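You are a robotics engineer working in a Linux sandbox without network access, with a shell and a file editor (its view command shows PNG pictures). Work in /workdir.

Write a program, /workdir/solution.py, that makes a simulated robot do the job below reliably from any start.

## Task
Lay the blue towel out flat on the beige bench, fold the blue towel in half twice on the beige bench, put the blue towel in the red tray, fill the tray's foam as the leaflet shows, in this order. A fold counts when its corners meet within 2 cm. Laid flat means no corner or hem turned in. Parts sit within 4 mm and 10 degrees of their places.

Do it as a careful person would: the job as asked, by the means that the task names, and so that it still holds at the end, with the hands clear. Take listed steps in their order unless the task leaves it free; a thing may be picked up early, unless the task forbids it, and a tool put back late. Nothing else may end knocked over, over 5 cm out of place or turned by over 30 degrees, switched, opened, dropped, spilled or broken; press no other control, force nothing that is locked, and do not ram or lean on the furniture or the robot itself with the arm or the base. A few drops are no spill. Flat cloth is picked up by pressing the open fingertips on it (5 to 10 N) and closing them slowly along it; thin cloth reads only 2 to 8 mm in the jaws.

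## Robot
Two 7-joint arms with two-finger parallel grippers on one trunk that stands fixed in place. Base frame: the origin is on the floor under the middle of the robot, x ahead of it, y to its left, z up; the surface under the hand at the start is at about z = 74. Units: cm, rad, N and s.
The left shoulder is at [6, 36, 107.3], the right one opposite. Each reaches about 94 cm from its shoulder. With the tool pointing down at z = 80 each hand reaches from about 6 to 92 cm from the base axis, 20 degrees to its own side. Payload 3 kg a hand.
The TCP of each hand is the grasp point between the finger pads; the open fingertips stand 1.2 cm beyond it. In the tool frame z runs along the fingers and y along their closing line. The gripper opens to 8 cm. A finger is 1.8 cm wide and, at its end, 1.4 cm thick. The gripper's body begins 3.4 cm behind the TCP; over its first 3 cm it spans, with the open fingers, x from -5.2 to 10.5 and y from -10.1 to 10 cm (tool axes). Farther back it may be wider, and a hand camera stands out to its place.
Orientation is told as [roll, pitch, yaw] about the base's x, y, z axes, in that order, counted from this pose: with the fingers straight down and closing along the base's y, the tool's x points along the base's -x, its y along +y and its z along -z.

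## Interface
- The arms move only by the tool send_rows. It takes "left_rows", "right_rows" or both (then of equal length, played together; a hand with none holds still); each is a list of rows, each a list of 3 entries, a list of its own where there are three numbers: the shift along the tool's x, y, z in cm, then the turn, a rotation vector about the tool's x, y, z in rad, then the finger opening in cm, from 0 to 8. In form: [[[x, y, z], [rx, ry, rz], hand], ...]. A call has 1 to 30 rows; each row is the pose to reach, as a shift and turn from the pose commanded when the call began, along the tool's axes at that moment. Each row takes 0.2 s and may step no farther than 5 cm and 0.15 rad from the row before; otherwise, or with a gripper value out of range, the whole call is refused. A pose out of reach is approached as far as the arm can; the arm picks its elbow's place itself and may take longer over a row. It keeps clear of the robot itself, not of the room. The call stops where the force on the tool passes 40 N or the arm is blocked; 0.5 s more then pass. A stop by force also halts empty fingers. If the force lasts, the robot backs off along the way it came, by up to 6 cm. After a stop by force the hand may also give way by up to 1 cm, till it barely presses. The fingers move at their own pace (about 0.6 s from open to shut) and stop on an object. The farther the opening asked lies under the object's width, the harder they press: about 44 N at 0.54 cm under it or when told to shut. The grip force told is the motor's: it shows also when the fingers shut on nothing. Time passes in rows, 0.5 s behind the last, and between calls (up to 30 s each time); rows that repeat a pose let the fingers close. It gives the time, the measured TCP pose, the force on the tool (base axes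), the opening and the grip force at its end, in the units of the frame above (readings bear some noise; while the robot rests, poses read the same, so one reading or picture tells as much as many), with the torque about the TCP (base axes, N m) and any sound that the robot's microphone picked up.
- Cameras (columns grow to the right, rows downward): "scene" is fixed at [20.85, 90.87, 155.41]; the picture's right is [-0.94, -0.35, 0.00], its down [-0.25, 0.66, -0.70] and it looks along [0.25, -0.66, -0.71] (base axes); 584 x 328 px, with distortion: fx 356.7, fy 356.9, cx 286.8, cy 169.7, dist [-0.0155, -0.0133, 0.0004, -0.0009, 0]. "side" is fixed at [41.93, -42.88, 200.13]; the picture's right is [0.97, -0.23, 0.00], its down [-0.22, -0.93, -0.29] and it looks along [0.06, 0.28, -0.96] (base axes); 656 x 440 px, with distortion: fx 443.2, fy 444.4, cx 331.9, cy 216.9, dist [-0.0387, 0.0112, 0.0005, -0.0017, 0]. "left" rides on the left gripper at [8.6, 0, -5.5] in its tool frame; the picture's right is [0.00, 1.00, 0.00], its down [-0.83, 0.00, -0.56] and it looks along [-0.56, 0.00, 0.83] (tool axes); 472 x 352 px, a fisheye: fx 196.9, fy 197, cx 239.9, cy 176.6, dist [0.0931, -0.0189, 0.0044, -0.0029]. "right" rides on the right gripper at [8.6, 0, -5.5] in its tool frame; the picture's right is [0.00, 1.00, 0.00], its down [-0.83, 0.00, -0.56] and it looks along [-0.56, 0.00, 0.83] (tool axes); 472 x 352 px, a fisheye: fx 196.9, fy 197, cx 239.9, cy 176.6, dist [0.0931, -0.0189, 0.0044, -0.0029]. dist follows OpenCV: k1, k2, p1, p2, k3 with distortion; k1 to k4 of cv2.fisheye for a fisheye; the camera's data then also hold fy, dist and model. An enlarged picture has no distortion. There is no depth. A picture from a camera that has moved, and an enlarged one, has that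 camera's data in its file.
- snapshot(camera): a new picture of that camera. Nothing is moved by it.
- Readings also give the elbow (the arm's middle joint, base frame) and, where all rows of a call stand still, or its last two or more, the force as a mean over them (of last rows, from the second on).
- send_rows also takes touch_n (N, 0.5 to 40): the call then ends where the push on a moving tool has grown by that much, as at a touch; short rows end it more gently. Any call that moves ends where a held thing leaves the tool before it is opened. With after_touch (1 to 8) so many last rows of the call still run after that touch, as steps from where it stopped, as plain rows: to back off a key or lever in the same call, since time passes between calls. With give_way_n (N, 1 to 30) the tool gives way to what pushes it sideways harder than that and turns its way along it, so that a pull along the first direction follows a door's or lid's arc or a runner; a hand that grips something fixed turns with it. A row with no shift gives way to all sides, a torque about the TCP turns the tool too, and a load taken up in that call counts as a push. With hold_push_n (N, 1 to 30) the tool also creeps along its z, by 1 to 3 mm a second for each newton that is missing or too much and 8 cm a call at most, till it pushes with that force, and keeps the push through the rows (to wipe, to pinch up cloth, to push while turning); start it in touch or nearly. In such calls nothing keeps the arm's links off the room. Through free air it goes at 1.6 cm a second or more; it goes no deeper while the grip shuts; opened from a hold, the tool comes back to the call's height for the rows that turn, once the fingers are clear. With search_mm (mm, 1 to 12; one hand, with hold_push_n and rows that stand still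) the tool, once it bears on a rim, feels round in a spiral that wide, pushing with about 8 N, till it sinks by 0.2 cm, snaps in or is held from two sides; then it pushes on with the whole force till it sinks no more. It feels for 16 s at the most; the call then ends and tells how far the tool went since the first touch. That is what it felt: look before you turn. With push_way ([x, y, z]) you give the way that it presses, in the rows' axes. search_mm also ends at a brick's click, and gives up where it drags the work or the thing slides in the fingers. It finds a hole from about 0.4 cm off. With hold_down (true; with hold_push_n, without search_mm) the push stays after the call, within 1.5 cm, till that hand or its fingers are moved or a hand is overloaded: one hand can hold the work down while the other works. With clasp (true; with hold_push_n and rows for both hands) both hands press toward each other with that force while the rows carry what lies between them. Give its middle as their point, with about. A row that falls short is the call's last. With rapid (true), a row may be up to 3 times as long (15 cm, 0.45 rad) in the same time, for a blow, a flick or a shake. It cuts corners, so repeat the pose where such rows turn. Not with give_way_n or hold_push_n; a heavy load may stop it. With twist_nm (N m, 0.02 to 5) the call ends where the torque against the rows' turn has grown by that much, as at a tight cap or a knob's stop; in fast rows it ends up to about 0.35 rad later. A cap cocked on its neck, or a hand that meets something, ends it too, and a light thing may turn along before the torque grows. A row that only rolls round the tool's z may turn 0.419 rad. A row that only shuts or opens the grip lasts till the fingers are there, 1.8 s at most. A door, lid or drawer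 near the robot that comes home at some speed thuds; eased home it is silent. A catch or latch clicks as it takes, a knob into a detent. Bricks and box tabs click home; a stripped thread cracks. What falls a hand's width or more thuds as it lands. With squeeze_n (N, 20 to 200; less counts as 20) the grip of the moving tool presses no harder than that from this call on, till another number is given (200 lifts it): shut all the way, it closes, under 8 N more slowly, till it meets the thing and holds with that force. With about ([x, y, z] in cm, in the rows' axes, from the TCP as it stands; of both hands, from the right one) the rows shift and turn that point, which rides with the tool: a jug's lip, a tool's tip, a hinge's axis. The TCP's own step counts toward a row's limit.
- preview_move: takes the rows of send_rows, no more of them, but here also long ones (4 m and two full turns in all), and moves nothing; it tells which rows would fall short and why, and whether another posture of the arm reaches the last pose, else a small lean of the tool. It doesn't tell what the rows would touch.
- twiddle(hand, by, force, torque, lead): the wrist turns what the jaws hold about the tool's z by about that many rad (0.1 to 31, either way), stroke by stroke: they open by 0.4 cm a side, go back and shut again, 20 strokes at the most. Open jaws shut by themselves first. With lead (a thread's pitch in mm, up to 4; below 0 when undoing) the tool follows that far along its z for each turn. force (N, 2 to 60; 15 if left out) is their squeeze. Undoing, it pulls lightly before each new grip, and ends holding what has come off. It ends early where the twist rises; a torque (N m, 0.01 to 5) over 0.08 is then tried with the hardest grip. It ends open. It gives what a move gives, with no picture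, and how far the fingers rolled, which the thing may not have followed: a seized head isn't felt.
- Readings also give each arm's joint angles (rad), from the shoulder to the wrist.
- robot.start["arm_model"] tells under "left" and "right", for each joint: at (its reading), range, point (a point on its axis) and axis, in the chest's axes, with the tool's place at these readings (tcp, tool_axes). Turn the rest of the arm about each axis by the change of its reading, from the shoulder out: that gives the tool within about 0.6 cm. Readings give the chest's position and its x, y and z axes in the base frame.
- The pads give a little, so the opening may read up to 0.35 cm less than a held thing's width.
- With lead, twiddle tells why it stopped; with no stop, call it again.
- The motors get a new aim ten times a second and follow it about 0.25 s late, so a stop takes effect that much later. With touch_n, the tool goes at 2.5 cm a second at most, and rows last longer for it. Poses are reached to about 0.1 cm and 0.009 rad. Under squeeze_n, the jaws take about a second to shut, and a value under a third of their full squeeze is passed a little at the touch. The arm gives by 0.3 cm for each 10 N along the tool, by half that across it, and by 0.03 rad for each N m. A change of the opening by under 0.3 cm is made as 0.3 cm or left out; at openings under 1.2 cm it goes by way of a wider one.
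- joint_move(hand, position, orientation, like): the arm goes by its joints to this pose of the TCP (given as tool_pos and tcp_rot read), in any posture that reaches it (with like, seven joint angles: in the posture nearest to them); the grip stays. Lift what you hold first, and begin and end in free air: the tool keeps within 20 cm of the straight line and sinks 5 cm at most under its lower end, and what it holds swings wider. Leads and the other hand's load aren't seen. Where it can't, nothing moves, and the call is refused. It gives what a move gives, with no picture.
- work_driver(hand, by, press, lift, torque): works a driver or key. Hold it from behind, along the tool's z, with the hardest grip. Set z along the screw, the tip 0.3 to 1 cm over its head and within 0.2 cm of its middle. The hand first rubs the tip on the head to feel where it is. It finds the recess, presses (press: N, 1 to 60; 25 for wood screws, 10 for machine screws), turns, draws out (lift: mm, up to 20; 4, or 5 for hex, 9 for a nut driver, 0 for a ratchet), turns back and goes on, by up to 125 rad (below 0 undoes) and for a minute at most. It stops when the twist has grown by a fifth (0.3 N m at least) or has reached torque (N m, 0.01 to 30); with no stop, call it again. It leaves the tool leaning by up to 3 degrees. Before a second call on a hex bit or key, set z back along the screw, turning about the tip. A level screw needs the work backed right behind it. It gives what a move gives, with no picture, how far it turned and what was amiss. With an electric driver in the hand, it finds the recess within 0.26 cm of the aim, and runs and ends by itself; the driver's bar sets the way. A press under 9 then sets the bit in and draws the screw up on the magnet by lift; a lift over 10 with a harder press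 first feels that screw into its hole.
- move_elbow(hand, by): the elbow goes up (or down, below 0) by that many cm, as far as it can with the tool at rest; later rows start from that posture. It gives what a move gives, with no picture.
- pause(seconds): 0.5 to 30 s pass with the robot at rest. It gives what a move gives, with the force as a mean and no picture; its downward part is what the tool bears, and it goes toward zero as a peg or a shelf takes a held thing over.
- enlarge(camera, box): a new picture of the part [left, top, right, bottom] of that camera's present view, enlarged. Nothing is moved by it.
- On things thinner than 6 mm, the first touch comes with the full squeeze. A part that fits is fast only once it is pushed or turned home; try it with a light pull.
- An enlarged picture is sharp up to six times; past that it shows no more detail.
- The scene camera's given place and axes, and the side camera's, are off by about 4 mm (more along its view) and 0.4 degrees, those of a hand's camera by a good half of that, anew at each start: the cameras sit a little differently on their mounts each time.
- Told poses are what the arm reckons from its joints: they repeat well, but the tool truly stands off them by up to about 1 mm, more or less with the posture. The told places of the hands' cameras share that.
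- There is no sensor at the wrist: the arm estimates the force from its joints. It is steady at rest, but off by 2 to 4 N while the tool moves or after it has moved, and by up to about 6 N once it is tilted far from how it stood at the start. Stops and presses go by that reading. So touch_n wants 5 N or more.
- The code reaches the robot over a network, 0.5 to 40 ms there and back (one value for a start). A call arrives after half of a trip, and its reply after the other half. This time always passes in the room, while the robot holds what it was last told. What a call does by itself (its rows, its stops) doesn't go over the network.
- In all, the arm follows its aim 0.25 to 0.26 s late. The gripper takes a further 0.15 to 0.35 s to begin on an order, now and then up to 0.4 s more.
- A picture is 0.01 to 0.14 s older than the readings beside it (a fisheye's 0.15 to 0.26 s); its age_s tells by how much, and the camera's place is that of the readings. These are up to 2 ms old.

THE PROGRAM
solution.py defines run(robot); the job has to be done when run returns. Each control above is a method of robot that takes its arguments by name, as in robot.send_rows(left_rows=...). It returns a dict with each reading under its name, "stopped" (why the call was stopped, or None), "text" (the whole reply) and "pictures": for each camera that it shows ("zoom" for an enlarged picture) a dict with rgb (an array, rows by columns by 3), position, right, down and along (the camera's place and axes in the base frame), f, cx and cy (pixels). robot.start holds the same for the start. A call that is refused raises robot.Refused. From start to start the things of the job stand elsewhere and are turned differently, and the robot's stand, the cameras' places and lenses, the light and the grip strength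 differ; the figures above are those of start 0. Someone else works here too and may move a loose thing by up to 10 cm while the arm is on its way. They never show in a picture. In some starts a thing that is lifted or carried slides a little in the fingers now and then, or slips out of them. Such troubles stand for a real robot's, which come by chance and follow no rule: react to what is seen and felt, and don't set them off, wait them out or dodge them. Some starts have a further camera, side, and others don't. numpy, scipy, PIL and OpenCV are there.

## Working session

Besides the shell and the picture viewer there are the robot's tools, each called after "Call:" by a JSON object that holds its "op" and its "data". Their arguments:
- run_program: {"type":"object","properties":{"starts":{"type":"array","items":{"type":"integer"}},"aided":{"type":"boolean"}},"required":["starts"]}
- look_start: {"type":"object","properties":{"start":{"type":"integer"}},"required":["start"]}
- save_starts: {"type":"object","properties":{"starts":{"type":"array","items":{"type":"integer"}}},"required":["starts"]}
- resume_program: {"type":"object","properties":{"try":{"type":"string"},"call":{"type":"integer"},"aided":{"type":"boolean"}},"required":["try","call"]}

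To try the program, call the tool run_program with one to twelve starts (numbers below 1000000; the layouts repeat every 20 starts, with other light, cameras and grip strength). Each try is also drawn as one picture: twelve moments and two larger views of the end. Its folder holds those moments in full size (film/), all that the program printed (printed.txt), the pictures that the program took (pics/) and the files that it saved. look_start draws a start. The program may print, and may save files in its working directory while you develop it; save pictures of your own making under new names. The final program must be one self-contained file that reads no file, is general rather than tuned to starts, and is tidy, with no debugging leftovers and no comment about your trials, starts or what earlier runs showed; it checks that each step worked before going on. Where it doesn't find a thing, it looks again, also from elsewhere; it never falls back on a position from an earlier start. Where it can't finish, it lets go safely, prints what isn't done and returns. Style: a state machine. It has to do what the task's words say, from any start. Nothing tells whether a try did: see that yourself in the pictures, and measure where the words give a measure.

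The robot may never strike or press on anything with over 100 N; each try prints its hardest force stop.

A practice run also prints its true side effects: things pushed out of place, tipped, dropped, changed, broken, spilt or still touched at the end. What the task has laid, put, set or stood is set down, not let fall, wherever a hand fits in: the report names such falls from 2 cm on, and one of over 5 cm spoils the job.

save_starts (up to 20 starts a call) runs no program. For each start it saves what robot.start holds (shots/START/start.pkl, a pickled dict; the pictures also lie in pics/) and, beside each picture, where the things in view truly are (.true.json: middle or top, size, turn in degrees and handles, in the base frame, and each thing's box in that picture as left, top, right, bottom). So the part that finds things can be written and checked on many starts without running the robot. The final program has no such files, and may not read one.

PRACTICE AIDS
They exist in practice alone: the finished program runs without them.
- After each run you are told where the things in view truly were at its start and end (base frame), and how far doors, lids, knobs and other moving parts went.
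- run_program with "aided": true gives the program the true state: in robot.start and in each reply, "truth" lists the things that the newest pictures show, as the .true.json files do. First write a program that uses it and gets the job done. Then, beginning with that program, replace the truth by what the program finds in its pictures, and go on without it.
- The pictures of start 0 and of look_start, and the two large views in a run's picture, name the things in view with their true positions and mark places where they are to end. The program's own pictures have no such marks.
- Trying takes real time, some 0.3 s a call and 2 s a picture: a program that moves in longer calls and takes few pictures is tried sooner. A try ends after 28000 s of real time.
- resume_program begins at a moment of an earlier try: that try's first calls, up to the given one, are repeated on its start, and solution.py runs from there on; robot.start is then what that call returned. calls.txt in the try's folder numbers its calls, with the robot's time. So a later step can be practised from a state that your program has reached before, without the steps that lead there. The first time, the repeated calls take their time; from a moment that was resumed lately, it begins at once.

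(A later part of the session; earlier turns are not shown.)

```bash
cd /workdir && cat src/3_parts.py
```

```text
# ---------------------------------------------------------------- the bench and its rigid things

CARRY = 0.6             # how far over the bench a part is carried
SLANTS = 0.8, -0.62     # how the hand leans before and after it turns a fallen part upright


class Bench:
    """What is known of the bench, and the handling of the tray and the parts on it."""

    def __init__(self, rig):
        self.rig = rig
        self.paper, self.parts, self.seated, self.fallen, self.lost = {}, {}, [], set(), set()
        self.tray = self.home = self.leaflet = self.edge = self.end = None
        self.heap, self.carried = np.zeros((0, 3)), None

    # ----- finding things

    def survey(self):
        rig = self.rig
        rig.move(**{h: way(z=112) for h in HANDS})
        rig.move(left=rig.overhead("left", (48, 42), 126))
        for station in ((48, -12), (50, -35), (58, 5)):
            rig.move(hold=1, right=rig.overhead("right", station, 126))
            view = TopView(rig.robot.snapshot(camera="right")["pictures"]["right"], (55, -10), (32, 50), 76, 0.2)
            self.paper["right"] = bench_colour(view)
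            reds = view.patches(is_tray(*view.tint(self.paper["right"])), 250, gap=1.0)
            if reds:
                break
        need(reds, "the tray is not in sight")
        self.tray = vec(*(reds[0].mean(0) - vec(4, 0)), BENCH_Z, 0)
        self.find_tray()
        self.home = self.tray.copy()
        rig.move(hold=1, left=rig.overhead("left", self.tray[:2] + vec(-6, 61), 120))
        view = rig.look("left", self.tray[:2] + vec(0, 65), (27, 34))
        self.paper["left"] = bench_colour(view)
        self.edge, self.end, self.leaflet = find_bench(view, self.paper["left"], self.tray)

    def find_tray(self):
        """Places the tray by its red rim, from above."""
        for offset in ((-5, 0), (-2, 8), (-2, -8)):
            self.rig.move(hold=1, right=[way(z=max(90, self.rig.pos["right"][2])),
                                         self.rig.overhead("right", self.tray[:2] + offset, 120)])
            view = self.rig.look("right", self.tray, (28, 24), 77)
            for rim in view.patches(is_tray(*view.tint(self.paper["right"])), 250, gap=1.5)[:1]:
                pose, misfit = view.match(rim, TRAY, BENCH_Z, np.arange(-0.6, 0.61, 0.1))
                self.tray = pose
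                if misfit < 0.5:
                    return
        raise Setback("the tray's rim is not in sight")

    def spot_parts(self, hand, view):
        """The loose parts on the bench in a view: their poses, and whether they have fallen over."""
        hidden = view.silhouette(posed(LEAFLET, self.leaflet), 0.3) | view.silhouette(posed(TRAY, self.tray), 0.3)
        wanted = [part for part in LEAFLET_ORDER if part not in self.seated]
        found = {part: (pose, False) for part, pose in find_parts(view, self.paper[hand], hidden, dict.fromkeys(wanted, BENCH_Z)).items()}
        for part in PAINT.keys() & wanted:
            pose, score = find_fallen(view, self.paper[hand], hidden, part)
            if score > ({OIL: 0.57, COUPLING: 0.8}.get(part, 0.62) if part in found else 0.57):
                found[part] = pose, True
            if score > 0.5: print('  fallen', part.name[:3], pose, '%.2f' % score, part in found and found[part][1]) #DEV
        return {part: spot for part, spot in found.items() if self.edge < spot[0][0] < self.edge + 50 and spot[0][1] < self.end}

    def note(self, part, pose, fallen=False):
        self.parts[part] = pose
        self.fallen = self.fallen | {part} if fallen else self.fallen - {part}
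        self.lost.discard(part)

    def find_loose(self):
        """Searches the bench from above for the parts that are not in the foam, and stands up those that have fallen."""
        self.lost = set(LEAFLET_ORDER) - set(self.seated)
        self.parts, self.fallen = {part: self.parts[part] for part in self.seated}, set()
        side = self.home[1] + 11.5
        for x, y in ((14, 50), (22, 20), (8, 64), (22, 40), (8, 30), (8, 5)):
            self.withdraw("right")
            self.rig.move(hold=1, left=[way(z=max(90, self.rig.pos["left"][2])),
                                        self.rig.overhead("left", (self.edge + x, side + y), 116)])
            for centre in grid(self.edge + max(x - 7, 11) + vec(0, 19), side + y + vec(-12, 12)).reshape(-1, 2):
                view = self.rig.look("left", centre, (12, 15), 77, 0.07)
                for part, (pose, fallen) in self.spot_parts("left", view).items():
                    if (np.abs(view.cast(posed(self.shape(part, fallen), pose).mean(0)) - centre) < vec(11.5, 14.5)).all():
                        self.note(part, pose, fallen)
            if not self.lost:
                break
        for part in list(self.fallen):
            self.stand_up("left", part)

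    def note_heap(self, hand, view):
        rims = view.patches(is_towel(*view.tint(self.paper[hand])), 15)
        self.heap = np.vstack([self.heap[:0], *(np.c_[rim, np.full(len(rim), z)][::8] for rim in rims for z in (76.5, 78.5))])

    def loose(self):
        return [part for part in LEAFLET_ORDER if part not in self.seated and part not in self.lost]

    def shape(self, part, fallen=None):
        return part.fallen if (part in self.fallen if fallen is None else fallen) else part.body

    # ----- planning

    def obstacles(self, but=None):
        others = [posed(self.shape(part), pose) for part, pose in self.parts.items() if part is not but]
        wall = grid([self.edge + 47.5], self.home[1] + np.arange(-10, 52, 2), BENCH_Z + np.arange(4, 25, 4)).reshape(-1, 3)
        return np.vstack([posed(LEAFLET, self.leaflet), wall, posed(TRAY, self.tray), self.heap, *others])

    def stance(self, hand, part, pose, hold, play, skews=(0,), across=None):
        """The best waypoint to have a part at a pose between the fingers, if may be across a yaw: (merit, room, waypoint)."""
        twist, tip, level = hold
        obstacles, period = self.obstacles(part), part.period or np.pi / 12
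        obstacles = obstacles[norm(obstacles[:, :2] - pose[:2]) < 22]
        options = []
        for turns, skew in product(range(-int(5 / period), int(5 / period) + 1), skews):
            yaw = wrap(pose[3] + twist, period) + period * turns + skew
            grasp = way(pose, pose[2] + level, yaw, leaning(towards(yaw), tip), min(part.width(twist + skew) + 2 * play, 8))
            cost = strain(hand, grasp) + (0 if across is None else 1.5 * np.cos(yaw - across) ** 2)
            if cost < 8:
                clear = room(grasp, obstacles)
                options.append((min(clear, 1.5, 4 * clear - 1.5) - cost - 5 * abs(skew), clear, grasp))
        return max(options, key=lambda option: option[0], default=(-np.inf, -np.inf, None))

    def plan(self, hand, part, goal, shallow=False):
        """Waypoints to take a part and to set it down at a goal, and the least room at either."""
        plans, highest = [], part.waist + 0.35
        skews = (0, -0.4, 0.4) if part.period and goal[2] == BENCH_Z else (0,)
        for twist, tip in product((0, np.pi / 2) if part is BITS else (0,), (0, 0.35, 0.7) if part is OIL else (0, 0.3, -0.3)):
            lowest = max(2.4 if goal[2] == BENCH_Z else 3.35 + 0.6 * abs(tip), part.waist - 0.9, part.height - 3.3 / np.cos(tip))
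            for level in [highest] if shallow else np.linspace(lowest, highest, 1 + int((highest - lowest) / 0.3 + 0.5)):
                take = self.stance(hand, part, self.parts[part], (twist, tip, level), 0.5 if shallow else 0.8, skews)
                put = self.stance(hand, part, goal, (twist, tip, level), 0.45)
                merit = take[0] + put[0] - 0.3 * twist - 2 * abs(tip) - (4 if part is OIL else 1.5) * level
                plans.append((merit, take[2], put[2], min(take[1], put[1])))
        _, grasp, put, clear = max(plans, key=lambda plan: plan[0])
        need(grasp is not None and put is not None, f"the {part.name} is out of reach")
        return grasp, put, clear

    def free_spot(self, hand, part, xs, ys):
        """A handy place in a region that keeps a part away from the others."""
        spots = grid(np.arange(*xs), np.arange(*ys)).reshape(-1, 2)
        gaps = [norm(spots - pose[:2]) - 3 * (OIL in (part, other)) for other, pose in self.parts.items() if other is not part]
        gaps.append(2 * (spots - self.leaflet[:2]) @ -towards(self.leaflet[3]) - 8)
        merit = np.minimum(np.min(gaps, 0), 10) - 0.03 * norm(spots - self.parts[part][:2])
        merit -= 0.5 * np.maximum(37 - norm(spots - SHOULDER[hand][:2]), 0)
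        return vec(*spots[merit.argmax()], BENCH_Z, 0)

    def track(self, hand, goal, obstacles, radius):
        """Level points to a goal, over the bench and, where that is cheap, round what stands on it."""
        start = self.rig.aim[hand][:2]
        vias = grid(self.edge + np.arange(4, 28, 3), np.linspace(start[1], goal[1], 7)).reshape(-1, 2)
        sheet, best = posed(LEAFLET[:22], self.leaflet)[:, :2], (np.inf, None)
        for via in ((start + goal[:2]) / 2, *vias):
            line = np.vstack([np.linspace(a, b, 2 + int(norm(b - a) / 2.5))[1:] for a, b in ((start, via), (via, goal[:2]))])
            tops = ((norm(line[:, None] - obstacles[:, :2]) < radius) * (obstacles[:, 2] - BENCH_Z)).max(1)
            span = norm(line - SHOULDER[hand][:2])
            toll = 1 + 0.6 * tops + np.maximum(35 - span, 0) + 3 * np.maximum(span - max(span[0], span[-1], 66), 0)
            toll += np.maximum(10 - norm(line[:, None] - sheet).min(1), 0)
            cost = toll @ norm(np.diff(line, axis=0, prepend=[start]))
            best = min(best, (cost, np.vstack([start, line])), key=lambda option: option[0])
        return best[1]

    def travel(self, hand, goal, lowest, part=None):
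        """Takes a hand, and the part in it, over a waypoint: at the lowest height, or as much higher as is needed."""
        start, obstacles = self.rig.aim[hand], self.obstacles(part)
        below, radius = (self.carried[2][2] - BENCH_Z, part.body[:, 0].max() + 3) if part else (0, 0)
        line = self.track(hand, goal, obstacles[len(LEAFLET)::3], radius)
        run = np.r_[0, np.cumsum(norm(np.diff(line, axis=0)) + 1e-3)]
        floor = np.array([max(lowest, obstacles[norm(obstacles[:, :2] - xy) < radius, 2].max(initial=0) + below + 1.4) for xy in line])
        if part:
            floor = np.maximum(floor, (box_distance(line - self.tray[:2], (20, 14)) < 0) * (BENCH_Z + below + 4.4))

        def route(late):
            poses = start + np.outer(np.clip((run / run[-1] - max(late, 0)) / (1 - abs(late)), 0, 1), goal - start)
            poses[:, :2], poses[:, 2], poses[:, 6] = line, floor, self.rig.width[hand]
            if part:
                poses[:, 4:6] = [posed([*start[4:6], 0], vec(0, 0, 0, yaw - start[3]))[:2] for yaw in poses[:, 3]]
            for pose in poses:
                while room(pose, obstacles) < 1.0 and pose[2] < lowest + 14:
                    pose[2] += 1
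            return poses

        poses = min(map(route, (0, 0.35, -0.35)), key=lambda option: option[:, 2].sum())
        poses[:, 2] = (poses[:, 2] - 0.8 * np.abs(run[:, None] - run)).max(1)
        poses[:, 2], poses[:, 6] = np.maximum(poses[:, 2], start[2] - 0.8 * run), start[6]
        if not part:
            poses = [poses[0], *(in_reach(hand, pose) for pose in poses[:0:-2][::-1]), way(z=lowest)]
        self.rig.move(step=4.9, hold=1, **{hand: poses})

    def withdraw(self, hand):
        """Takes an empty hand up and out to its own side."""
        y = self.home[1] + 66 if hand == "left" else min(self.home[1] - 8, -42)
        rest = way((max(self.edge + 12, 42), y), 104, 0, (0, 0), 8)
        if norm(self.rig.aim[hand][:3] - rest[:3]) > 1:
            self.rig.move(**{hand: [way(z=max(90, self.rig.aim[hand][2])), way(z=max(96, self.rig.aim[hand][2])), rest]})

    # ----- handling parts

    def hover(self, part, grasp):
        """The upright waypoint from which to look at a part: over it, or nearer to the robot if something is in the way."""
        obstacles = self.obstacles(part)
        poses = [way(grasp[:2] - AHEAD * back, 87, grasp[3], (0, 0), 8) for back in range(7)]
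        return max(poses, key=lambda pose: min(room(pose, obstacles), 1.1))

    def inspect(self, hand, part, goal):
        """Looks at a part and what is round it from close above, with the hand turned to take it."""
        rig = self.rig
        grasp = self.plan(hand, part, goal)[0]
        for _ in range(4):
            if rig.aim[hand][6] < 8:
                rig.fingers(**{hand: 8})
            self.travel(hand, self.hover(part, grasp), 87)
            view = rig.look(hand, grasp, 8, 77, 0.05)
            found = {p: pose for p, (pose, fallen) in self.spot_parts(hand, view).items() if not fallen}
            need(part in found, f"the {part.name} does not stand where it did")
            self.parts.update({p: pose for p, pose in found.items() if p is part or norm(pose[:2] - grasp[:2]) < 7})
            self.note_heap(hand, view)
            before, grasp = grasp, self.plan(hand, part, goal)[0]
            if norm(grasp[:2] - before[:2]) < 1.5 and abs(grasp[3] - before[3]) < 0.6:
                return

    def grip(self, hand, part, grasp, put):
        """Comes down round a part at one waypoint and closes on it, to take it to another."""
        rig = self.rig
        rig.move(**{hand: [way(grasp, 87, grasp[3], grasp[4:6], 8), way(z=BENCH_Z + self.shape(part)[:, 2].max() + 2.5, grip=grasp[6])]})
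        need(rig.attempt(step=1.5, options={"touch_n": 8}, **{hand: grasp}) or rig.pos[hand][2] < grasp[2] + 0.25,
             f"a finger met something by the {part.name}")
        rig.fingers({"squeeze_n": 40}, **{hand: [0, 0]})
        self.check_held(hand, part, put)
        self.carried = hand, part, filled(way(grip=put[6]), grasp)

    def take(self, hand, part, goal, shallow=False):
        """Grips a standing part; gives the waypoint at which to set it down."""
        grasp, put, clear = self.plan(hand, part, goal, shallow)
        print('take', hand[0], part.name[:3], '%.1f' % clear, np.round(grasp[:6], 1), np.round(put[3], 1), end=' ') #DEV
        need(clear > -0.5 or shallow, f"no room to take the {part.name}")
        self.grip(hand, part, grasp, put)
        return put

    def check_held(self, hand, part, put):
        need(abs(self.rig.width[hand] - put[6] + 1) < 0.5, f"the {part.name} is not in the fingers")

    def let_go(self, hand, opening):
        self.carried = None
        self.rig.fingers(**{hand: [opening] * 3})
        self.rig.move(hold=1, **{hand: in_reach(hand, filled(way(z=87), self.rig.aim[hand]))})

    def land(self, hand, put):
        """Lowers the held part till it touches, and leaves it there."""
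        self.rig.attempt(step=0.4, options={"touch_n": 6}, **{hand: way(z=put[2] - 1.0)})
        print('set %.2f' % (self.rig.pos[hand][2] - put[2]), self.rig.width[hand]) #DEV
        self.let_go(hand, put[6])

    def set_down(self, hand, part, put):
        """Carries a part to a waypoint on the bench and leaves it there."""
        self.travel(hand, put, put[2] + CARRY, part)
        self.check_held(hand, part, put)
        self.land(hand, put)

    def shift(self, hand, part, goal):
        """Stands a part elsewhere on the bench; one that is close to the towel is taken by its very top and eased away first."""
        self.inspect(hand, part, goal)
        pose = self.parts[part]
        close = norm(self.heap[:, :2] - pose[:2]).min(initial=np.inf) < part.width() / 2 + 1
        put = self.take(hand, part, goal, shallow=close)
        if close:
            obstacles = self.obstacles(part)[:, :2]
            aside = max(pose[:2] + 5 * COMPASS.T, key=lambda xy: norm(obstacles - xy).min())
            self.rig.move(step=1.0, **{hand: [way(z=put[2] + 0.3), way(aside)]})
        self.set_down(hand, part, put)
        self.parts[part] = goal

    def examine(self, hand, part):
        """Looks at a part that seems to have fallen from straight above; tells whether it has."""
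        middle = posed(self.shape(part), self.parts[part]).mean(0)
        pose = self.rig.overhead(hand, middle, 99)
        pose[2] = max(pose[2], 103 if room(pose, self.obstacles()) < 1 else 0)
        self.rig.fingers(**{hand: 8})
        self.travel(hand, pose, pose[2])
        view = self.rig.look(hand, middle, 9, 77, 0.05)
        found = self.spot_parts(hand, view)
        self.note_heap(hand, view)
        if part in found:
            self.note(part, *found[part])
        else:
            self.fallen.discard(part)
        return part in self.fallen

    def side_grip(self, hand, part, xy, yaw, tips):
        """The merit of having a fallen part between the fingers with each of some leans, and the waypoint for the first."""
        obstacles, across = self.obstacles(part), part.width(np.pi / 2)
        obstacles, options = obstacles[norm(obstacles[:, :2] - xy) < 24], []
        for turn in wrap(yaw) + 2 * np.pi * vec(-1, 0, 1):
            poses = [way(xy, BENCH_Z + (3.6 if tip < 0 else 1.45 + 0.3 * tip), turn, leaning(towards(turn), tip), across + 1.8) for tip in tips]
            if strain(hand, poses[0]) < 8:
                clear = min(room(pose, obstacles) for pose in poses)
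                options.append((min(2 * clear - 1, 10 * clear - 4, 3) - 0.5 * max(strain(hand, pose) for pose in poses), poses[0]))
        return max(options, key=lambda option: option[0], default=(-np.inf, None))

    def stand_up(self, hand, part):
        """Grips a fallen part aslant and turns it onto its foot; where that cannot be done, it is first laid in a better place."""
        rig, level = self.rig, max(3.5, part.height - 4)
        for _ in range(3):
            if not self.examine(hand, part):
                return
            pose = self.parts[part]
            xy = pose[:2] + towards(pose[3]) * level
            merit, grasp = self.side_grip(hand, part, xy, pose[3], SLANTS[:1])
            aslant, flip = merit > -1.5, 0
            if not aslant:
                merit, grasp, flip = max(((*self.side_grip(hand, part, xy, pose[3] + f, [0]), f) for f in (0, np.pi)), key=lambda o: o[0])
            need(merit > -8, f"no room to take the fallen {part.name}")
            options, others = [], np.reshape([place[:2] for other, place in self.parts.items() if other is not part], (-1, 2))
            for spot in grid(np.arange(self.edge + 7, self.leaflet[0] - 9, 4), np.arange(self.home[1] + 48, self.end - 6, 4)).reshape(-1, 2):
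                for yaw in np.arange(8) * np.pi / 4:
                    worth, put = self.side_grip(hand, part, spot, yaw, SLANTS)
                    cost, lay = (0, put) if aslant or put is None else self.side_grip(hand, part, spot, yaw + flip, [0])
                    crowding = max(0, 7 - norm(others - spot).min(initial=7))
                    options.append((min(worth, 1.5) + min(cost, 0) - crowding - 0.02 * norm(spot - xy), lay, yaw))
            _, put, yaw = max(options, key=lambda option: option[0])
            print('  side', part.name[:3], aslant, '%.1f %.1f' % (merit, _), grasp, put, end=' ') #DEV
            put[6] -= 0.9
            self.grip(hand, part, grasp, put)
            self.travel(hand, put, put[2] + CARRY, part)
            if aslant:
                rig.move(turn=0.1, **{hand: [way(z=put[2] + CARRY + (level - 1) * np.sin(SLANTS[0] - tip), lean=leaning(towards(yaw), tip))
                                             for tip in np.linspace(*SLANTS, 6)[1:]]})
                put[2] = BENCH_Z + level + 0.2
            self.check_held(hand, part, put)
            self.land(hand, put)
            self.note(part, vec(*(put[:2] - towards(yaw) * level * (not aslant)), BENCH_Z, yaw + np.pi / 2 * aslant), not aslant)
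        need(not self.examine(hand, part), f"the {part.name} does not stay standing")

    # ----- the tray and its foam

    def berth(self):
        """The place, as near to the right as may be, at which the left hand reaches the tray's compartment."""
        pose = self.home - vec(0, 7, 0, 0)
        while norm(posed(COMPARTMENT + vec(9.6, 6.7, 0), pose)[:2] - SHOULDER["left"][:2]) > 88:
            pose[:2] += -0.5 * AHEAD if pose[0] > self.home[0] - 7 else 0.5 * LEFT
        return pose

    def dock(self):
        """The place at which the left hand, upright, reaches all of the foam."""
        pose = self.home.copy()
        while pose[1] < self.leaflet[1] - 15 and (pose[1] < -10 or norm(pocket_of(COUPLING, pose)[:2] - SHOULDER["left"][:2]) > 69):
            pose[1] += 0.5
        return pose

    def slide_tray(self, goal):
        """Draws the tray to a place, unless it is there, by the middle of its right wall."""
        rig = self.rig
        self.find_tray()
        if norm(self.tray[:2] - goal[:2]) < 1.5:
            return
        start, end = (posed([1.0, -11.2, 2.3], pose) for pose in (self.tray, goal))
        self.travel("right", way(start, 88, self.tray[3], (0, 0), 8), 88)
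        rig.move(right=way(z=79.5, grip=3.4))
        need(rig.attempt(step=1.0, options={"touch_n": 8}, right=way(z=start[2])), "a finger met the tray's rim")
        rig.fingers({"squeeze_n": 40}, right=[0, 0])
        need(0.1 < rig.width["right"] < 1.5, "the tray's wall is not in the fingers")
        try:
            rig.move(step=1.0, turn=0.04, hold=1, right=way(end, yaw=goal[3]))
        finally:
            self.let_go("right", 3.0)
        self.tray = goal.copy()
        self.find_tray()
        self.parts.update({part: pocket_of(part, self.tray) for part in self.seated})
        need(norm(self.tray[:2] - goal[:2]) < 1.5, "the tray did not follow")

    def gauge_foam(self, hand):
        """Fits the foam's pose and the seat of a hand's camera to views of the empty pockets from several sides."""
        rig, views = self.rig, []
        middle = posed([-11, 0, 0], self.tray)[:2]
        self.travel(hand, way(middle, 92, 0, (0, 0), 8), 92)
        for turn, offset, z in ((0, 4, 92), (0, 0, 83), (1.5, 4, 90), (2.9, 3, 87)):
            yaw = -SIGN[hand] * turn
            rig.move(hold=2, **{hand: way(middle + towards(yaw) * offset, max(z, 87 if self.seated else 0), yaw, (0, 0), 8)})
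            view = rig.look(hand, middle, (6.5, 11), FOAM_Z, 0.04)
            rays = pocket_rays(view, self.tray, self.loose())
            if rays:
                views.append((view.eye, rays, rig.axes[hand]))
        need(len(views) > 2, "the foam's pockets are not in sight")

        def misfit(p):
            tray, errors = vec(p[0], p[1], BENCH_Z, p[2]), [(p[3:] + rig.trim[hand]) * np.repeat([0.7, 30], 3)]
            for eye, rays, axes in views:
                turn = Rotation.from_rotvec(axes @ p[6:]).as_matrix()
                errors.append(pocket_misfit(eye + axes @ p[3:6], {k: r @ turn.T for k, r in rays.items()}, tray))
            return np.concatenate(errors)

        fit = least_squares(misfit, np.r_[self.tray[[0, 1, 3]], np.zeros(6)], loss="soft_l1", f_scale=0.03, x_scale="jac", max_nfev=30)
        print('gauge', fit.x, '%.3f' % np.median(np.abs(fit.fun))) #DEV
        need(np.median(np.abs(fit.fun)) < 0.07, "the foam's pockets do not match")
        self.tray[[0, 1, 3]] = fit.x[:3]
        rig.trim[hand] = rig.trim[hand] + fit.x[3:]

    def insert(self, hand, part):
        """Takes a part from the bench and sinks it into its pocket."""
        rig, pocket = self.rig, pocket_of(part, self.tray)
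        self.inspect(hand, part, pocket)
        put = self.take(hand, part, pocket)
        rim = put[2] + FOAM_Z - POCKET_Z
        self.travel(hand, put, self.carried[2][2] + CARRY, part)
        self.check_held(hand, part, put)
        rig.move(hold=1, **{hand: way(z=rim + 1.8)})
        rig.attempt(step=0.3, options={"touch_n": 8}, **{hand: way(z=put[2] - 0.4)})
        touched = rig.pos[hand][2]
        print('in', rig.pos[hand] - put[:3], rig.width[hand], end=' ') #DEV
        if touched > put[2] + 0.8:
            rig.attempt(hold=9, options={"hold_push_n": 10, "search_mm": 5, "push_way": (-rig.axes[hand][2]).tolist()}, **{hand: way()})
            print('  search', rig.pos[hand] - put[:3], rig.force[hand], rig.width[hand], end=' ') #DEV
        self.carried[2][2] += max(0, touched - rim)
        need(rig.pos[hand][2] < max(rim - 0.7, touched - 1.3), f"the {part.name} does not go into its pocket")
        self.parts[part] = pocket
        self.seated.append(part)
        self.let_go(hand, put[6])

    def sits(self, hand, part):
        """Whether a part shows where it would if it sat on the floor of its pocket."""
        pocket = pocket_of(part, self.tray)
        view = self.rig.look(hand, pocket, 7, POCKET_Z + part.marker[:, 2].mean(), 0.05)
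        found = find_parts(view, self.paper[hand], ~view.silhouette(posed(part.marker, pocket), 1.2), {part: POCKET_Z})
        print('seat', found[part][:2] - pocket[:2] if found else None) #DEV
        return part in found and norm(found[part][:2] - pocket[:2]) < 0.28

    def reseat(self, hand, part):
        """Straightens a part that sits askew in its pocket between the jaws, from another side than before, and presses it down."""
        rig, pocket = self.rig, pocket_of(part, self.tray)
        holds = [(twist, 0, part.waist + 0.35) for twist in ((0, np.pi / 2) if part is BITS else (0,))]
        _, clear, grasp = max((self.stance(hand, part, pocket, hold, 1.1, across=rig.aim[hand][3]) for hold in holds), key=lambda s: s[0])
        need(clear > -0.3, f"no room to get at the {part.name}")
        print('  reseat', '%.1f' % clear, grasp, end=' ') #DEV
        rig.move(**{hand: [way(grasp, 87, grasp[3], (0, 0), 8), way(z=POCKET_Z + part.height + 3.5, grip=grasp[6])]})
        rig.attempt(step=1.0, options={"touch_n": 8}, **{hand: grasp})
        rig.fingers({"squeeze_n": 25}, **{hand: [0, 0]})
        if rig.width[hand] > 1:
            rig.attempt(step=0.3, options={"touch_n": 8}, **{hand: way(z=grasp[2] - 0.9)})
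        print(rig.pos[hand][2] - grasp[2], rig.width[hand], end=' ') #DEV
        self.let_go(hand, max(rig.width[hand] + 0.9, grasp[6] - 1.3))
```

```bash
cd /workdir && cat devrun.py dev.py build.py sub.py lg.sh st.sh tmp/batch.py; nproc
```

```text
import sys,traceback,pickle,os
import main
from main import *
from dev import Spy
NAMES={p.name:p for p in LEAFLET_ORDER}
def mark(j):
    b,t,r=j.bench,j.towel,j.robot
    S=dict(aim={h:a.copy() for h,a in j.rig.aim.items()},trim=j.rig.trim,mount=j.rig.mount,bench={k:v for k,v in vars(b).items() if k not in('rig','parts','seated','carried','fallen','lost')},parts={p.name:q for p,q in b.parts.items()},seated=[p.name for p in b.seated],towel=dict(centre=t.centre,lane=t.lane,hint=t.hint),job=dict(visits=j.visits,done=j.done,rim=j.rim,tried=j.tried),scene=t.scene if j.rim is not None and len(j.done)==1 else None)
    pickle.dump(S,open('state%d.pkl'%r.n,'wb')); return '@%d t%.0f'%(r.n,r.t)
def restore(j,run,n):
    S=pickle.load(open('/workdir/runs/%s_start%d/state%d.pkl'%(run,j.robot.no,n),'rb'))
    j.rig.aim,j.rig.trim,j.rig.mount=S['aim'],S['trim'],S['mount']; vars(j.bench).update(S['bench']); vars(j.towel).update(S['towel']); vars(j).update(S.get('job',{})); j.towel.scene=S.get('scene')
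    j.bench.parts={NAMES[k]:q for k,q in S['parts'].items()}; j.bench.seated=[NAMES[k] for k in S['seated']]
def info(j,folds):
    r,rim,v=j.robot,j.rim,j.towel.scene; R=Rectangle(rim); r.tw('look%d'%folds); r.keep('look%d_%d'%(folds,r.n),(rim,v.rgb.astype(np.uint8),v.origin))
    print('   neat',is_neat(v,rim,folds),R.size,'area %.0f fill %.3f gap %.1f'%(area(rim),area(rim)/R.size.prod(),R.corner_gap()),'groove %.1f %.1f'%(grooves(v,rim,1.0),grooves(v,rim,1.8)),'c',R.centre-[r.edge,j.towel.lane],'%.2f'%heading(R.u))
Job.mark=mark; Job.info=info
def guard(robot,go):
    r=Spy(robot)
    try: go(Job(r),r)
    except Setback as e: print('ABORT',e)
    except Exception: print(traceback.format_exc())
    r.report()
def variant(V):
    p='/workdir/tmp/count'; n=int(open(p).read()); open(p,'w').write(str(n+1)); print('variant',n,V[n%len(V)]); return V[n%len(V)]
def truth(r,parts=LEAFLET_ORDER):
    print('   T',' '.join('%s %s t%s y%s'%(p.name[:3],r.truth[p.name]['centre'],r.truth[p.name].get('tilt'),r.truth[p.name]['yaw']) for p in parts if p.name in r.truth))
def topple(j,part):
    b,rig=j.bench,j.rig; goal=b.parts[part].copy(); b.inspect('left',part,goal); put=b.take('left',part,b.parts[part]); a=rig.aim['left']
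    tip=a[4:6]@perp(towards(a[3])); d=0.75 if tip<0.2 else -0.75
    if part is BITS and rig.width['left']<3: lean=a[4:6]+leaning(perp(towards(a[3])),0.7); z=a[2]+4
    else: lean=a[4:6]+leaning(towards(a[3]),d); z=a[2]+0.5
    rig.move(left=[way(z=z),way(lean=lean)]); b.let_go('left',6); print()
def falls(j,r):
    main.V['fall']=1; j.survey(); b,rig=j.bench,j.rig; j.clear()
    if r.no%2:
        spot=b.free_spot('left',OIL,(b.edge+10,b.leaflet[0]-12),(b.home[1]+50,b.end-10))
        for tip in (-0.8,0.95):
            yaw=-1.57; p=way(spot,92,yaw,leaning(towards(yaw),tip),0); rig.move(left=[way(z=100),filled(way(z=100),p),p])
            print('room',room(filled(way(z=80),p),b.obstacles()))
            if room(filled(way(z=79),p),b.obstacles())>0.3: rig.move(left=way(z=81)); rig.attempt(step=.4,options={'touch_n':6},left=way(z=75)); print('tip',tip,rig.pos['left'])
            rig.move(left=way(z=95))
        b.withdraw('left')
    for group in ((OIL,COUPLING,BITS),(LOCK,PLUGS)):
        for part in group:
            try: topple(j,part)
            except Setback as e: print('topple',e); j.let_go()
        for k in range(2):
            try: b.find_loose(); print('found; lost',[p.name for p in b.lost]); truth(r); break
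            except (Setback,r.Refused) as e: print('SETBACK',e); j.let_go(); truth(r)
    r.snapshot(camera='scene'); truth(r)
def sabotage(j):
    b,rig=j.bench,j.rig; let_go=b.let_go; seen=set()
    def bad(hand,opening):
        if b.carried and b.carried[1] in b.seated and b.carried[1] not in seen:
            seen.add(b.carried[1]); a=rig.aim[hand].copy(); d=towards(len(seen)*2.1)*(0.7 if b.carried[1] in(TIN,OIL,BITS) else 0.5)
            rig.move(**{hand:[way(z=a[2]+2.2),way(a[:2]+d)]}); opening+=1
        let_go(hand,opening)
    b.let_go=bad; sits=b.sits
    def s2(h,p): ok=sits(h,p); truth(j.robot,[p]); return ok
    b.sits=s2
def once(j):
    ft=j.fold_twice
    def f():
        try: return ft()
        except Setback as e: print('STOP',e); j.let_go(); return None
    j.fold_twice=f
def at_stow(j,run,state,look):
    aim=dict(j.rig.aim); restore(j,run,state); j.rig.aim=aim; j.bench.tray=j.bench.berth()
    j.rim=pickle.load(open('/workdir/runs/%s_start%d/look2_%d.pkl'%(run,j.robot.no,look),'rb'))[0][0]
    j.towel.stow(j.rim); j.look(2)
import re,sys,os,time,pickle
import numpy as np
np.set_printoptions(precision=2,suppress=True,legacy='1.25',linewidth=200)
class Spy:
    """logs every call"""
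    def __init__(s,robot):
        s._r=robot; s.start=robot.start; s.Refused=robot.Refused; s.truth={}; s.n=0; s.t0=time.time(); s.t=0
        s.f=open('calls.log','w',buffering=1); s._see(robot.start)
        s.no=int(re.findall(r'start(\d+)',os.getcwd())[-1])
        s.T=pickle.load(open('/workdir/data/truth.pkl','rb'))[s.no%20]
        s.edge=s.T['beige bench_top']['top'][0]-23.75; s.ty=s.T['red tray']['centre'][1]+11.5; s.o=np.array([s.edge,s.ty,74])
        if 'left' not in s.start.get('pictures',{}) or 'right' not in s.start['pictures']:
            s.start=dict(s.start); s.start['pictures']={}
            for c in('left','right'): q=robot.snapshot(camera=c); s._see(q); s.start['pictures'].update(q['pictures'])
            s.start.setdefault('arm_model',pickle.load(open('/workdir/shots/0/start.pkl','rb'))['arm_model'])
        sys.stdout=open('log.txt','w',buffering=1)
    def _see(s,r):
        for t in r.get('truth',[]): s.truth[t['name']+('_top' if 'top' in t else '')]=t
    def __getattr__(s,name):
        fn=getattr(s._r,name)
        def call(**kw):
            r=fn(**kw); s._see(r); s.n+=1
            o=' '.join(f'{k}={v}' for k,v in kw.items() if not k.endswith('rows'))
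            hs=[h for h in('left','right') if h+'_rows' in kw or kw.get('hand')==h]
            l=f"{s.n} {name} {o}"
            if 'left_tool_pos' in r:
                s.t=r['time']; l+=f" t{r['time']}"
                for h in hs: l+=f" |{h[0]}{len(kw.get(h+'_rows',[]))} {r[h+'_tool_pos']} {np.round(r[h+'_tcp_rot'],2).tolist()} w{r[h+'_gripper_width']} g{r[h+'_grip_force']} F{r[h+'_ft_force']} q{np.round(r[h+'_joint angles'],1).tolist()}"
            known=('tool_pos','tcp_rot','ft_force','torque:','gripper_width','grip_force','joint angles','elbow:','joints allow','chest ','time:','mean force','stops so far','stops so')
            ex=[x for x in r['text'].split('\n') if x.strip() and not any(k in x for k in known)] if name not in('snapshot','enlarge') else []
            if ex:
                l+=' !! '+' / '.join(ex)
                if name!='preview_move' and 'changed by as much' not in ex[0] and 'since the first touch' not in ex[0]: print(f'  !!{s.n}',re.sub(r' out of reach, approached as far as the arm can| \(the readings are from after the stop\)|; the commanded pose is now the measured one|the force on the tool passed its| \(1 is at the shoulder\)','',' / '.join(ex))[:150])
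            s.f.write(l.replace(', ',',')+'\n')
            return r
        return call
    def tw(s,tag):
        t=s.truth.get('blue towel')
        if t: print(f"[{tag}] #{s.n} t{s.t:.0f}/{time.time()-s.t0:.0f}",' '.join('(%.1f %.1f %.1f)'%tuple(np.array(c)-s.o) for c in t.get('own_corners')),t.get('lies_open'),'top %.1f'%(t.get('top_z')-74),s.meet())
        else: print(f"[{tag}] #{s.n} t{s.t:.0f}/{time.time()-s.t0:.0f}")
    def meet(s):
        o=s.own(); d=sorted(np.linalg.norm(o[i]-o[k]) for i in range(4) for k in range(i))
        return 'MEET %.1f'%d[-1] if d[-1]<8 else 'meet %.1f'%d[1] if d[1]<8 else ''
    def report(s):
        T=s.truth
        if 'red tray' not in T: return
        from main import LEAFLET_ORDER,pocket_of,vec,wrap
        t=T['red tray']; tray=vec(*t['centre'][:2],74,np.radians(t['yaw']+90)); s.tw('end')
        from main import posed
        print('   in tray',posed(np.array(T['blue towel']['own_corners'])-tray[:3],vec(0,0,0,-tray[3])).round(1).tolist())
        print('END tray',tray[:2]-s.T['red tray']['centre'][:2],'%.1f'%np.degrees(tray[3]),' '.join('%s %.2f/%.2f/%.0f'%(p.name[:3],np.linalg.norm(T[p.name]['centre'][:2]-pocket_of(p,tray)[:2]),T[p.name]['centre'][2]-s.T[p.name]['centre'][2]-.5,np.degrees(wrap(np.radians(T[p.name]['yaw'])-pocket_of(p,tray)[3],p.period)) if p.period else 0) for p in LEAFLET_ORDER if p.name in T))
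    def own(s): return np.array(s.truth['blue towel']['own_corners'])[:,:2]
    def keep(s,name,obj): pickle.dump((obj,s.truth),open(name+'.pkl','wb'))

def load(f):
    import json,cv2
    c=json.load(open(f[:-3]+'json')); c={k:(np.array(v) if isinstance(v,list) else v) for k,v in c.items()}; c['rgb']=cv2.imread(f)[...,::-1].copy(); return c
import glob,sys,re
src='\n\n'.join(open(f).read().rstrip()+'\n' for f in sorted(glob.glob('/workdir/src/*.py')))
open('/workdir/main.py','w').write(src)
if 'final' in sys.argv:
    out=''.join(l for l in src.splitlines(True) if '#DEV' not in l and 'DBG' not in l)
    open('/workdir/solution.py','w').write(out)
def sub(f,a,b):
    f='/workdir/src/'+{0:'0_base',1:'1_see',2:'2_rig',3:'3_parts',4:'4_towel',5:'5_job'}[f]+'.py'
    s=open(f).read(); assert s.count(a)==1,(f,a,s.count(a)); open(f,'w').write(s.replace(a,b))
#!/bin/bash
for d in $(ls -d runs/$1* | sort -t t -k3 -n); do echo == ${d#runs/}; grep -v '^ *!![0-9]* stops so far[^/]*$' $d/log.txt | sed 's/ *!![0-9]* stops so far[^/]*$//; s/stops so far[^/]*\///' | grep -E "${2:-.}" | cut -c1-${3:-200}; done
#!/bin/bash
# condensed state trace
for d in $(ls -d runs/$1* | sort -t t -k3 -n); do echo "== ${d#runs/}"; grep -E '>>|Setback|Giving|Not done|job is|^\[look[12]|Trace|Error|^END' $d/log.txt | sed -E 's/^>> ([a-z_]*) @([0-9]*) t[0-9]*/\1/; s/^\[look([12])\].*(meet|MEET) ([0-9.]*)/<\3>/; s/^\[look[12]\].*/<->/; s/Setback in .[a-z_]*.:(.*)/{\1}/; s/make_room/mr/; s/^assess$//; s/^END.*//' | uniq | tr '\n' ' ' | tr -s ' ' | cut -c1-${2:-700}; echo; done
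import sys; sys.path.insert(0,'/workdir')
from devrun import *
def go(j,r):
    main.V.update(pics=1)
    main.STATES.update(fold_twice=(3,'make_room'),stow=(2,'make_room'),spread=(5,'make_room'),fold_once=(3,'make_room'),clear=(4,'clear'),dock=(5,'dock'),shake_out=(4,'make_room'),draw_out=(6,'make_room'))
    j.run()
def run(robot): guard(robot,go)
2
```

```bash
cd /workdir && sed -n '/def stow/,$p' tmp/src_082/4_towel.py; cat tmp/t5.py; ./lg.sh 08[2345] 'shut|lifted\]|hung|down\]|open\]|look2' 220 | tail -70; ls runs/085_start292 | head -30
```

```text
    def stow(self, rim):
        """Takes the folded towel by the ends of its crease and trails it into the tray's compartment."""
        box, tray, bite = Rectangle(rim), self.bench.tray, V.get('bite', 3.8)
        span = self.scoop(rim, {"left": Scoop(bite, 1.4, 0.05, drop=0.36, ease=V.get('ease', 0)), "right": Scoop(bite, 1.1, 0.05, drop=0.36, ease=V.get('ease', 0))})
        goal, u = posed(COMPARTMENT, tray)[:2], towards(tray[3])

        def held(ahead, z, span):
            return pair(goal + u * ahead, z, span, SPLAY, turn=tray[3])

        self.sweep(*(pair(box.centre + box.u * ahead, z, span, SPLAY, turn=heading(box.u)) for ahead, z in ((1, 86), (5, 92), (5, 97))), step=2.5)
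        self.sweep(held(5, 97, span - 0.5), step=3.5)
        span = self.tauten(lambda s: held(5, 97, s), span + vec(-0.5, 0.1, 0.7, 1.3))
        self.sweep(held(9, 97 - bite, span), step=2, hold=3)
        if V.get('pics'): self.rig.robot.enlarge(camera='right', box=[110, 40, 370, 270]); self.rig.robot.tw('hung') #DEV
        trail = ((9, 95.5 - bite), (8, 93 - bite), (4.6, 89.3 - bite), (bite - 6.5, 79.5), (bite - 9.6, 77.8))
        self.sweep(*(held(ahead, z, span) for ahead, z in trail), step=1.2)
        self.lay_down(-u, 0.9, bite)
        self.centre = goal
import sys; sys.path.insert(0,'/workdir')
from t_fall import *
import main
run='085_start280'; S=state(run); paper=S['bench']['paper']['left']; print(paper); ims=[]
L=open('runs/%s/calls.log'%run).read().split('\n')
cs=[i+1 for i,l in enumerate(L) if 'enlarge camera=left' in l and 304<i<335]
for c in cs:
    cam=pic(run,c); q=(46.4,45.1); v=TopView(cam,q,6,77,0.05); t=v.tint(paper)
    if v.seen.mean()<0.6: continue
    ims.append(v.rgb[...,::-1].astype(np.uint8))
    for rim in v.patches(COUPLING.colour(*t),0.3,speck=.25,gap=.1):
        pose,mis=v.match(rim,COUPLING.marker,74,[0.]); 
        if norm(pose[:2]-q)<2:
            ring=posed(PROOFS[COUPLING][0],pose)
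            print(c,pose,mis,area(rim),is_brass(*(v.sample(x,ring) for x in t)).mean()); print([np.round(v.sample(x,ring)[::4],2) for x in t],[v.sample(v.rgb[...,k],ring).mean() for k in range(3)])
cv2.imwrite('tmp/a.png',mont(ims,5))
== 082_start270
[9. 9.] 1.0[shut] #10 t269/86 (26.6 2.1 1.0) (27.8 2.5 0.1) (28.0 2.5 0.2) (27.4 1.9 1.4) 0.22 top 3.7 MEET 1.5
== 083_start270
  aside 7.0 [-0.23  0.09]  press [(0.43, 10), (0.33, 8)] shut 1.37[shut] #7 t265/55 (27.0 2.3 1.7) (27.8 2.5 0.1) (27.9 2.5 0.2) (27.4 1.9 1.4) 0.25 top 2.1 MEET 0.9
 shut 0.8[shut] #14 t276/128 (27.1 2.2 1.2) (27.8 2.5 0.1) (27.9 2.5 0.2) (27.6 1.9 1.3) 0.23 top 3.6 MEET 0.9
== 084_start270
 shut [0.85, 1.34] lifted [0.44, 0.79]
[lifted] #16 t289/225 (29.0 0.6 1.1) (29.6 1.3 0.1) (30.0 1.3 0.2) (29.5 0.7 1.3) 0.19 top 6.3 MEET 1.3
[hung] #24 t299/303 (30.0 -20.2 2.6) (26.9 -20.2 1.8) (27.0 -20.1 1.6) (30.2 -19.8 1.9) 0.06 top 18.9 MEET 3.3
[down] #27 t305/349 (28.5 -21.0 1.5) (26.4 -20.1 0.5) (26.6 -20.8 0.6) (28.3 -20.7 1.3) 0.21 top 4.7 MEET 2.3
[open] #29 t309/381 (28.5 -20.9 1.6) (26.4 -20.1 0.5) (26.4 -20.8 0.7) (28.3 -20.6 1.4) 0.26 top 2.4 MEET 2.2
[look2] #32 t316/396 (28.5 -20.8 1.7) (26.4 -20.1 0.5) (26.5 -20.8 0.7) (28.3 -20.5 1.4) 0.26 top 2.4 MEET 2.2
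== 085_start280
  press [(0.28, 8)] shut [0.2, 0.39] lifted [0.2, 0.27]
[lifted] #166 t302/1176 (1.5 12.8 4.6) (28.5 2.4 0.1) (28.2 2.0 0.1) (1.1 11.8 4.7) 0.45 top 5.0 meet 1.1
[down] #171 t310/1233 (25.8 3.8 3.0) (28.5 2.4 0.1) (28.5 2.0 0.2) (25.5 2.8 2.9) 0.26 top 3.3 MEET 3.2
[open] #173 t315/1262 (28.8 2.7 1.1) (28.5 2.4 0.1) (28.3 2.0 0.2) (28.5 1.6 0.4) 0.26 top 2.3 MEET 1.1
[look2] #176 t321/1277 (28.6 2.6 1.0) (28.5 2.4 0.1) (28.3 2.0 0.2) (28.5 1.6 0.4) 0.27 top 2.5 MEET 1.0
[look2] #190 t343/1316 (28.6 2.6 1.0) (28.5 2.4 0.1) (28.3 2.0 0.2) (28.5 1.6 0.4) 0.27 top 2.5 MEET 1.0
 shut [0.97, 1.36]  !!204 stopped in row 6 (left hand): the held thing left the tool
[lifted] #208 t379/1529 (30.6 1.4 1.0) (32.1 1.6 0.1) (32.0 1.2 0.2) (32.2 0.9 0.2) 0.2 top 6.3 MEET 1.7
[hung] #215 t388/1605 (31.0 -20.3 4.0) (27.6 -18.6 0.5) (28.0 -19.3 0.5) (30.5 -20.2 2.0) 0.07 top 18.9 MEET 3.7
[down] #218 t395/1668 (25.9 -20.9 1.8) (27.9 -18.6 0.5) (28.8 -19.8 1.3) (27.0 -20.2 1.5) 0.2 top 5.1 MEET 3.0
[open] #220 t405/1731 (25.5 -21.0 1.6) (27.8 -18.6 0.5) (28.5 -19.9 1.3) (26.6 -20.3 1.2) 0.24 top 3.1 MEET 3.3
[look2] #223 t412/1747 (25.6 -21.0 1.6) (27.8 -18.6 0.5) (28.5 -19.9 1.3) (26.6 -20.3 1.1) 0.25 top 3.1 MEET 3.3
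== 085_start283
== 085_start292
  aside 6 7.0 [-0.24  0.08]  press [(0.35, 7), (0.23, 6)]  press [(0.27, 11)] shut [0.63, 0.36] lifted [0.2, 0.26]
[lifted] #111 t214/755 (28.0 8.0 1.0) (1.5 17.6 5.7) (1.5 16.9 4.6) (28.8 8.1 1.1) 0.45 top 5.7 meet 0.8
[down] #116 t222/821 (28.1 7.9 0.4) (26.5 9.0 3.7) (26.1 8.4 2.6) (28.8 8.0 0.5) 0.26 top 3.7 MEET 2.7
[open] #118 t226/843 (28.1 7.8 0.2) (29.3 7.0 0.2) (28.1 7.7 0.7) (29.0 8.0 0.2) 0.27 top 2.7 MEET 1.4
[look2] #121 t232/859 (28.1 7.8 0.2) (29.3 7.0 0.2) (28.1 7.7 0.7) (29.0 8.0 0.2) 0.27 top 2.7 MEET 1.4
[look2] #135 t255/900 (28.1 7.8 0.2) (29.3 7.0 0.2) (28.1 7.7 0.7) (29.0 8.0 0.2) 0.27 top 2.7 MEET 1.4
 shut [0.76, 0.66]  !!153 stopped in row 9 (left hand): the held thing left the tool
[lifted] #157 t301/1219 (30.6 7.5 0.2) (31.8 6.7 0.2) (29.8 6.8 0.6) (30.1 7.6 0.1) 0.19 top 6.7 MEET 2.1
[hung] #165 t313/1312 (24.0 -6.3 0.5) (24.3 -5.9 0.5) (30.0 -14.6 2.6) (27.1 -10.8 1.1) 0.12 top 18.8 meet 4.7
[down] #168 t320/1375 (23.5 -6.9 0.7) (24.1 -5.9 0.5) (28.6 -14.6 0.5) (26.2 -9.2 0.7) 0.21 top 5.3 meet 3.5
[open] #170 t329/1434 (23.5 -6.8 0.7) (24.1 -5.9 0.5) (27.8 -15.2 0.5) (26.2 -9.2 0.7) 0.25 top 4.3 meet 3.6
[look2] #173 t337/1447 (23.5 -6.8 0.7) (24.1 -5.9 0.5) (27.8 -15.2 0.5) (26.2 -9.2 0.7) 0.25 top 4.3 meet 3.6
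== 085_start293
== 085_start294
  aside 6 7.0 [-0.23  0.09]  press [(0.26, 9), (0.21, 4)]  press [(0.27, 8)] shut [0.22, 0.43] lifted [0.22, 0.29]
[lifted] #115 t221/746 (1.4 8.0 4.8) (28.2 -2.6 0.1) (27.8 -3.0 0.1) (1.2 8.1 5.5) 0.45 top 5.5 meet 0.6
[down] #120 t229/813 (25.0 -1.5 3.1) (28.2 -2.6 0.1) (27.7 -3.0 0.6) (25.1 -1.5 3.7) 0.26 top 3.7 MEET 3.4
[open] #122 t234/846 (27.8 -2.3 0.9) (28.2 -2.6 0.1) (27.8 -3.0 0.1) (28.2 -3.4 1.0) 0.27 top 1.9 MEET 1.2
[look2] #125 t241/865 (27.6 -2.5 0.9) (28.2 -2.6 0.1) (27.8 -3.0 0.1) (28.2 -3.4 0.9) 0.27 top 2.1 MEET 1.1
[look2] #139 t263/904 (27.6 -2.5 0.9) (28.2 -2.6 0.1) (27.8 -3.0 0.1) (28.2 -3.4 0.9) 0.27 top 2.1 MEET 1.1
  aside 6 7.0 [-0.23  0.09]  press [(0.39, 9), (0.36, 7)]  press [(0.24, 7)] shut [0.65, 1.3] lifted [0.43, 0.43]
[lifted] #154 t299/1138 (28.8 -3.4 0.8) (30.2 -2.9 0.1) (29.9 -3.3 0.2) (30.2 -3.8 0.8) 0.18 top 6.2 MEET 1.6
[hung] #161 t309/1228 (30.2 -26.7 4.2) (27.6 -23.6 0.5) (28.2 -25.6 1.7) (30.2 -25.9 1.8) 0.06 top 18.7 MEET 4.1
[down] #164 t316/1301 (27.7 -26.9 2.0) (26.8 -24.3 0.5) (28.5 -25.6 0.5) (29.2 -26.1 1.9) 0.21 top 4.4 MEET 3.0
[open] #166 t325/1359 (27.4 -27.0 1.6) (26.8 -24.3 0.5) (28.5 -25.7 0.5) (29.0 -26.1 1.7) 0.26 top 2.7 MEET 2.8
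[look2] #169 t333/1374 (27.5 -27.0 1.7) (26.8 -24.3 0.5) (28.5 -25.7 0.5) (29.0 -26.1 1.7) 0.26 top 2.7 MEET 2.9
== 085_start296
 shut [0.29, 0.34] lifted [0.29, 0.29]
[lifted] #119 t215/753 (28.9 -0.4 0.6) (2.8 7.8 5.4) (2.8 7.5 4.7) (28.9 -1.3 0.2) 0.43 top 5.4 meet 0.9
[down] #124 t224/825 (29.0 -0.4 0.2) (26.9 0.1 3.5) (26.8 -0.1 2.9) (28.9 -1.4 0.1) 0.24 top 3.5 MEET 2.5
[open] #126 t229/860 (29.0 -0.4 0.4) (30.5 -1.4 3.0) (28.4 -0.7 1.7) (28.9 -1.4 0.1) 0.26 top 3.0 MEET 2.2
[look2] #129 t235/874 (28.9 -0.4 0.4) (31.0 -2.0 0.1) (28.7 -0.8 0.8) (28.9 -1.4 0.1) 0.26 top 2.6 MEET 2.7
calls.log
calls.txt
film
film.png
log.txt
look0_52.pkl
look0_73.pkl
look0_80.pkl
look1_98.pkl
look2_121.pkl
look2_135.pkl
look2_173.pkl
pics
printed.txt
solution.py
state0.pkl
state121.pkl
state173.pkl
state204.pkl
state214.pkl
state215.pkl
state227.pkl
state228.pkl
state239.pkl
state240.pkl
state251.pkl
state252.pkl
state264.pkl
state265.pkl
state278.pkl
```

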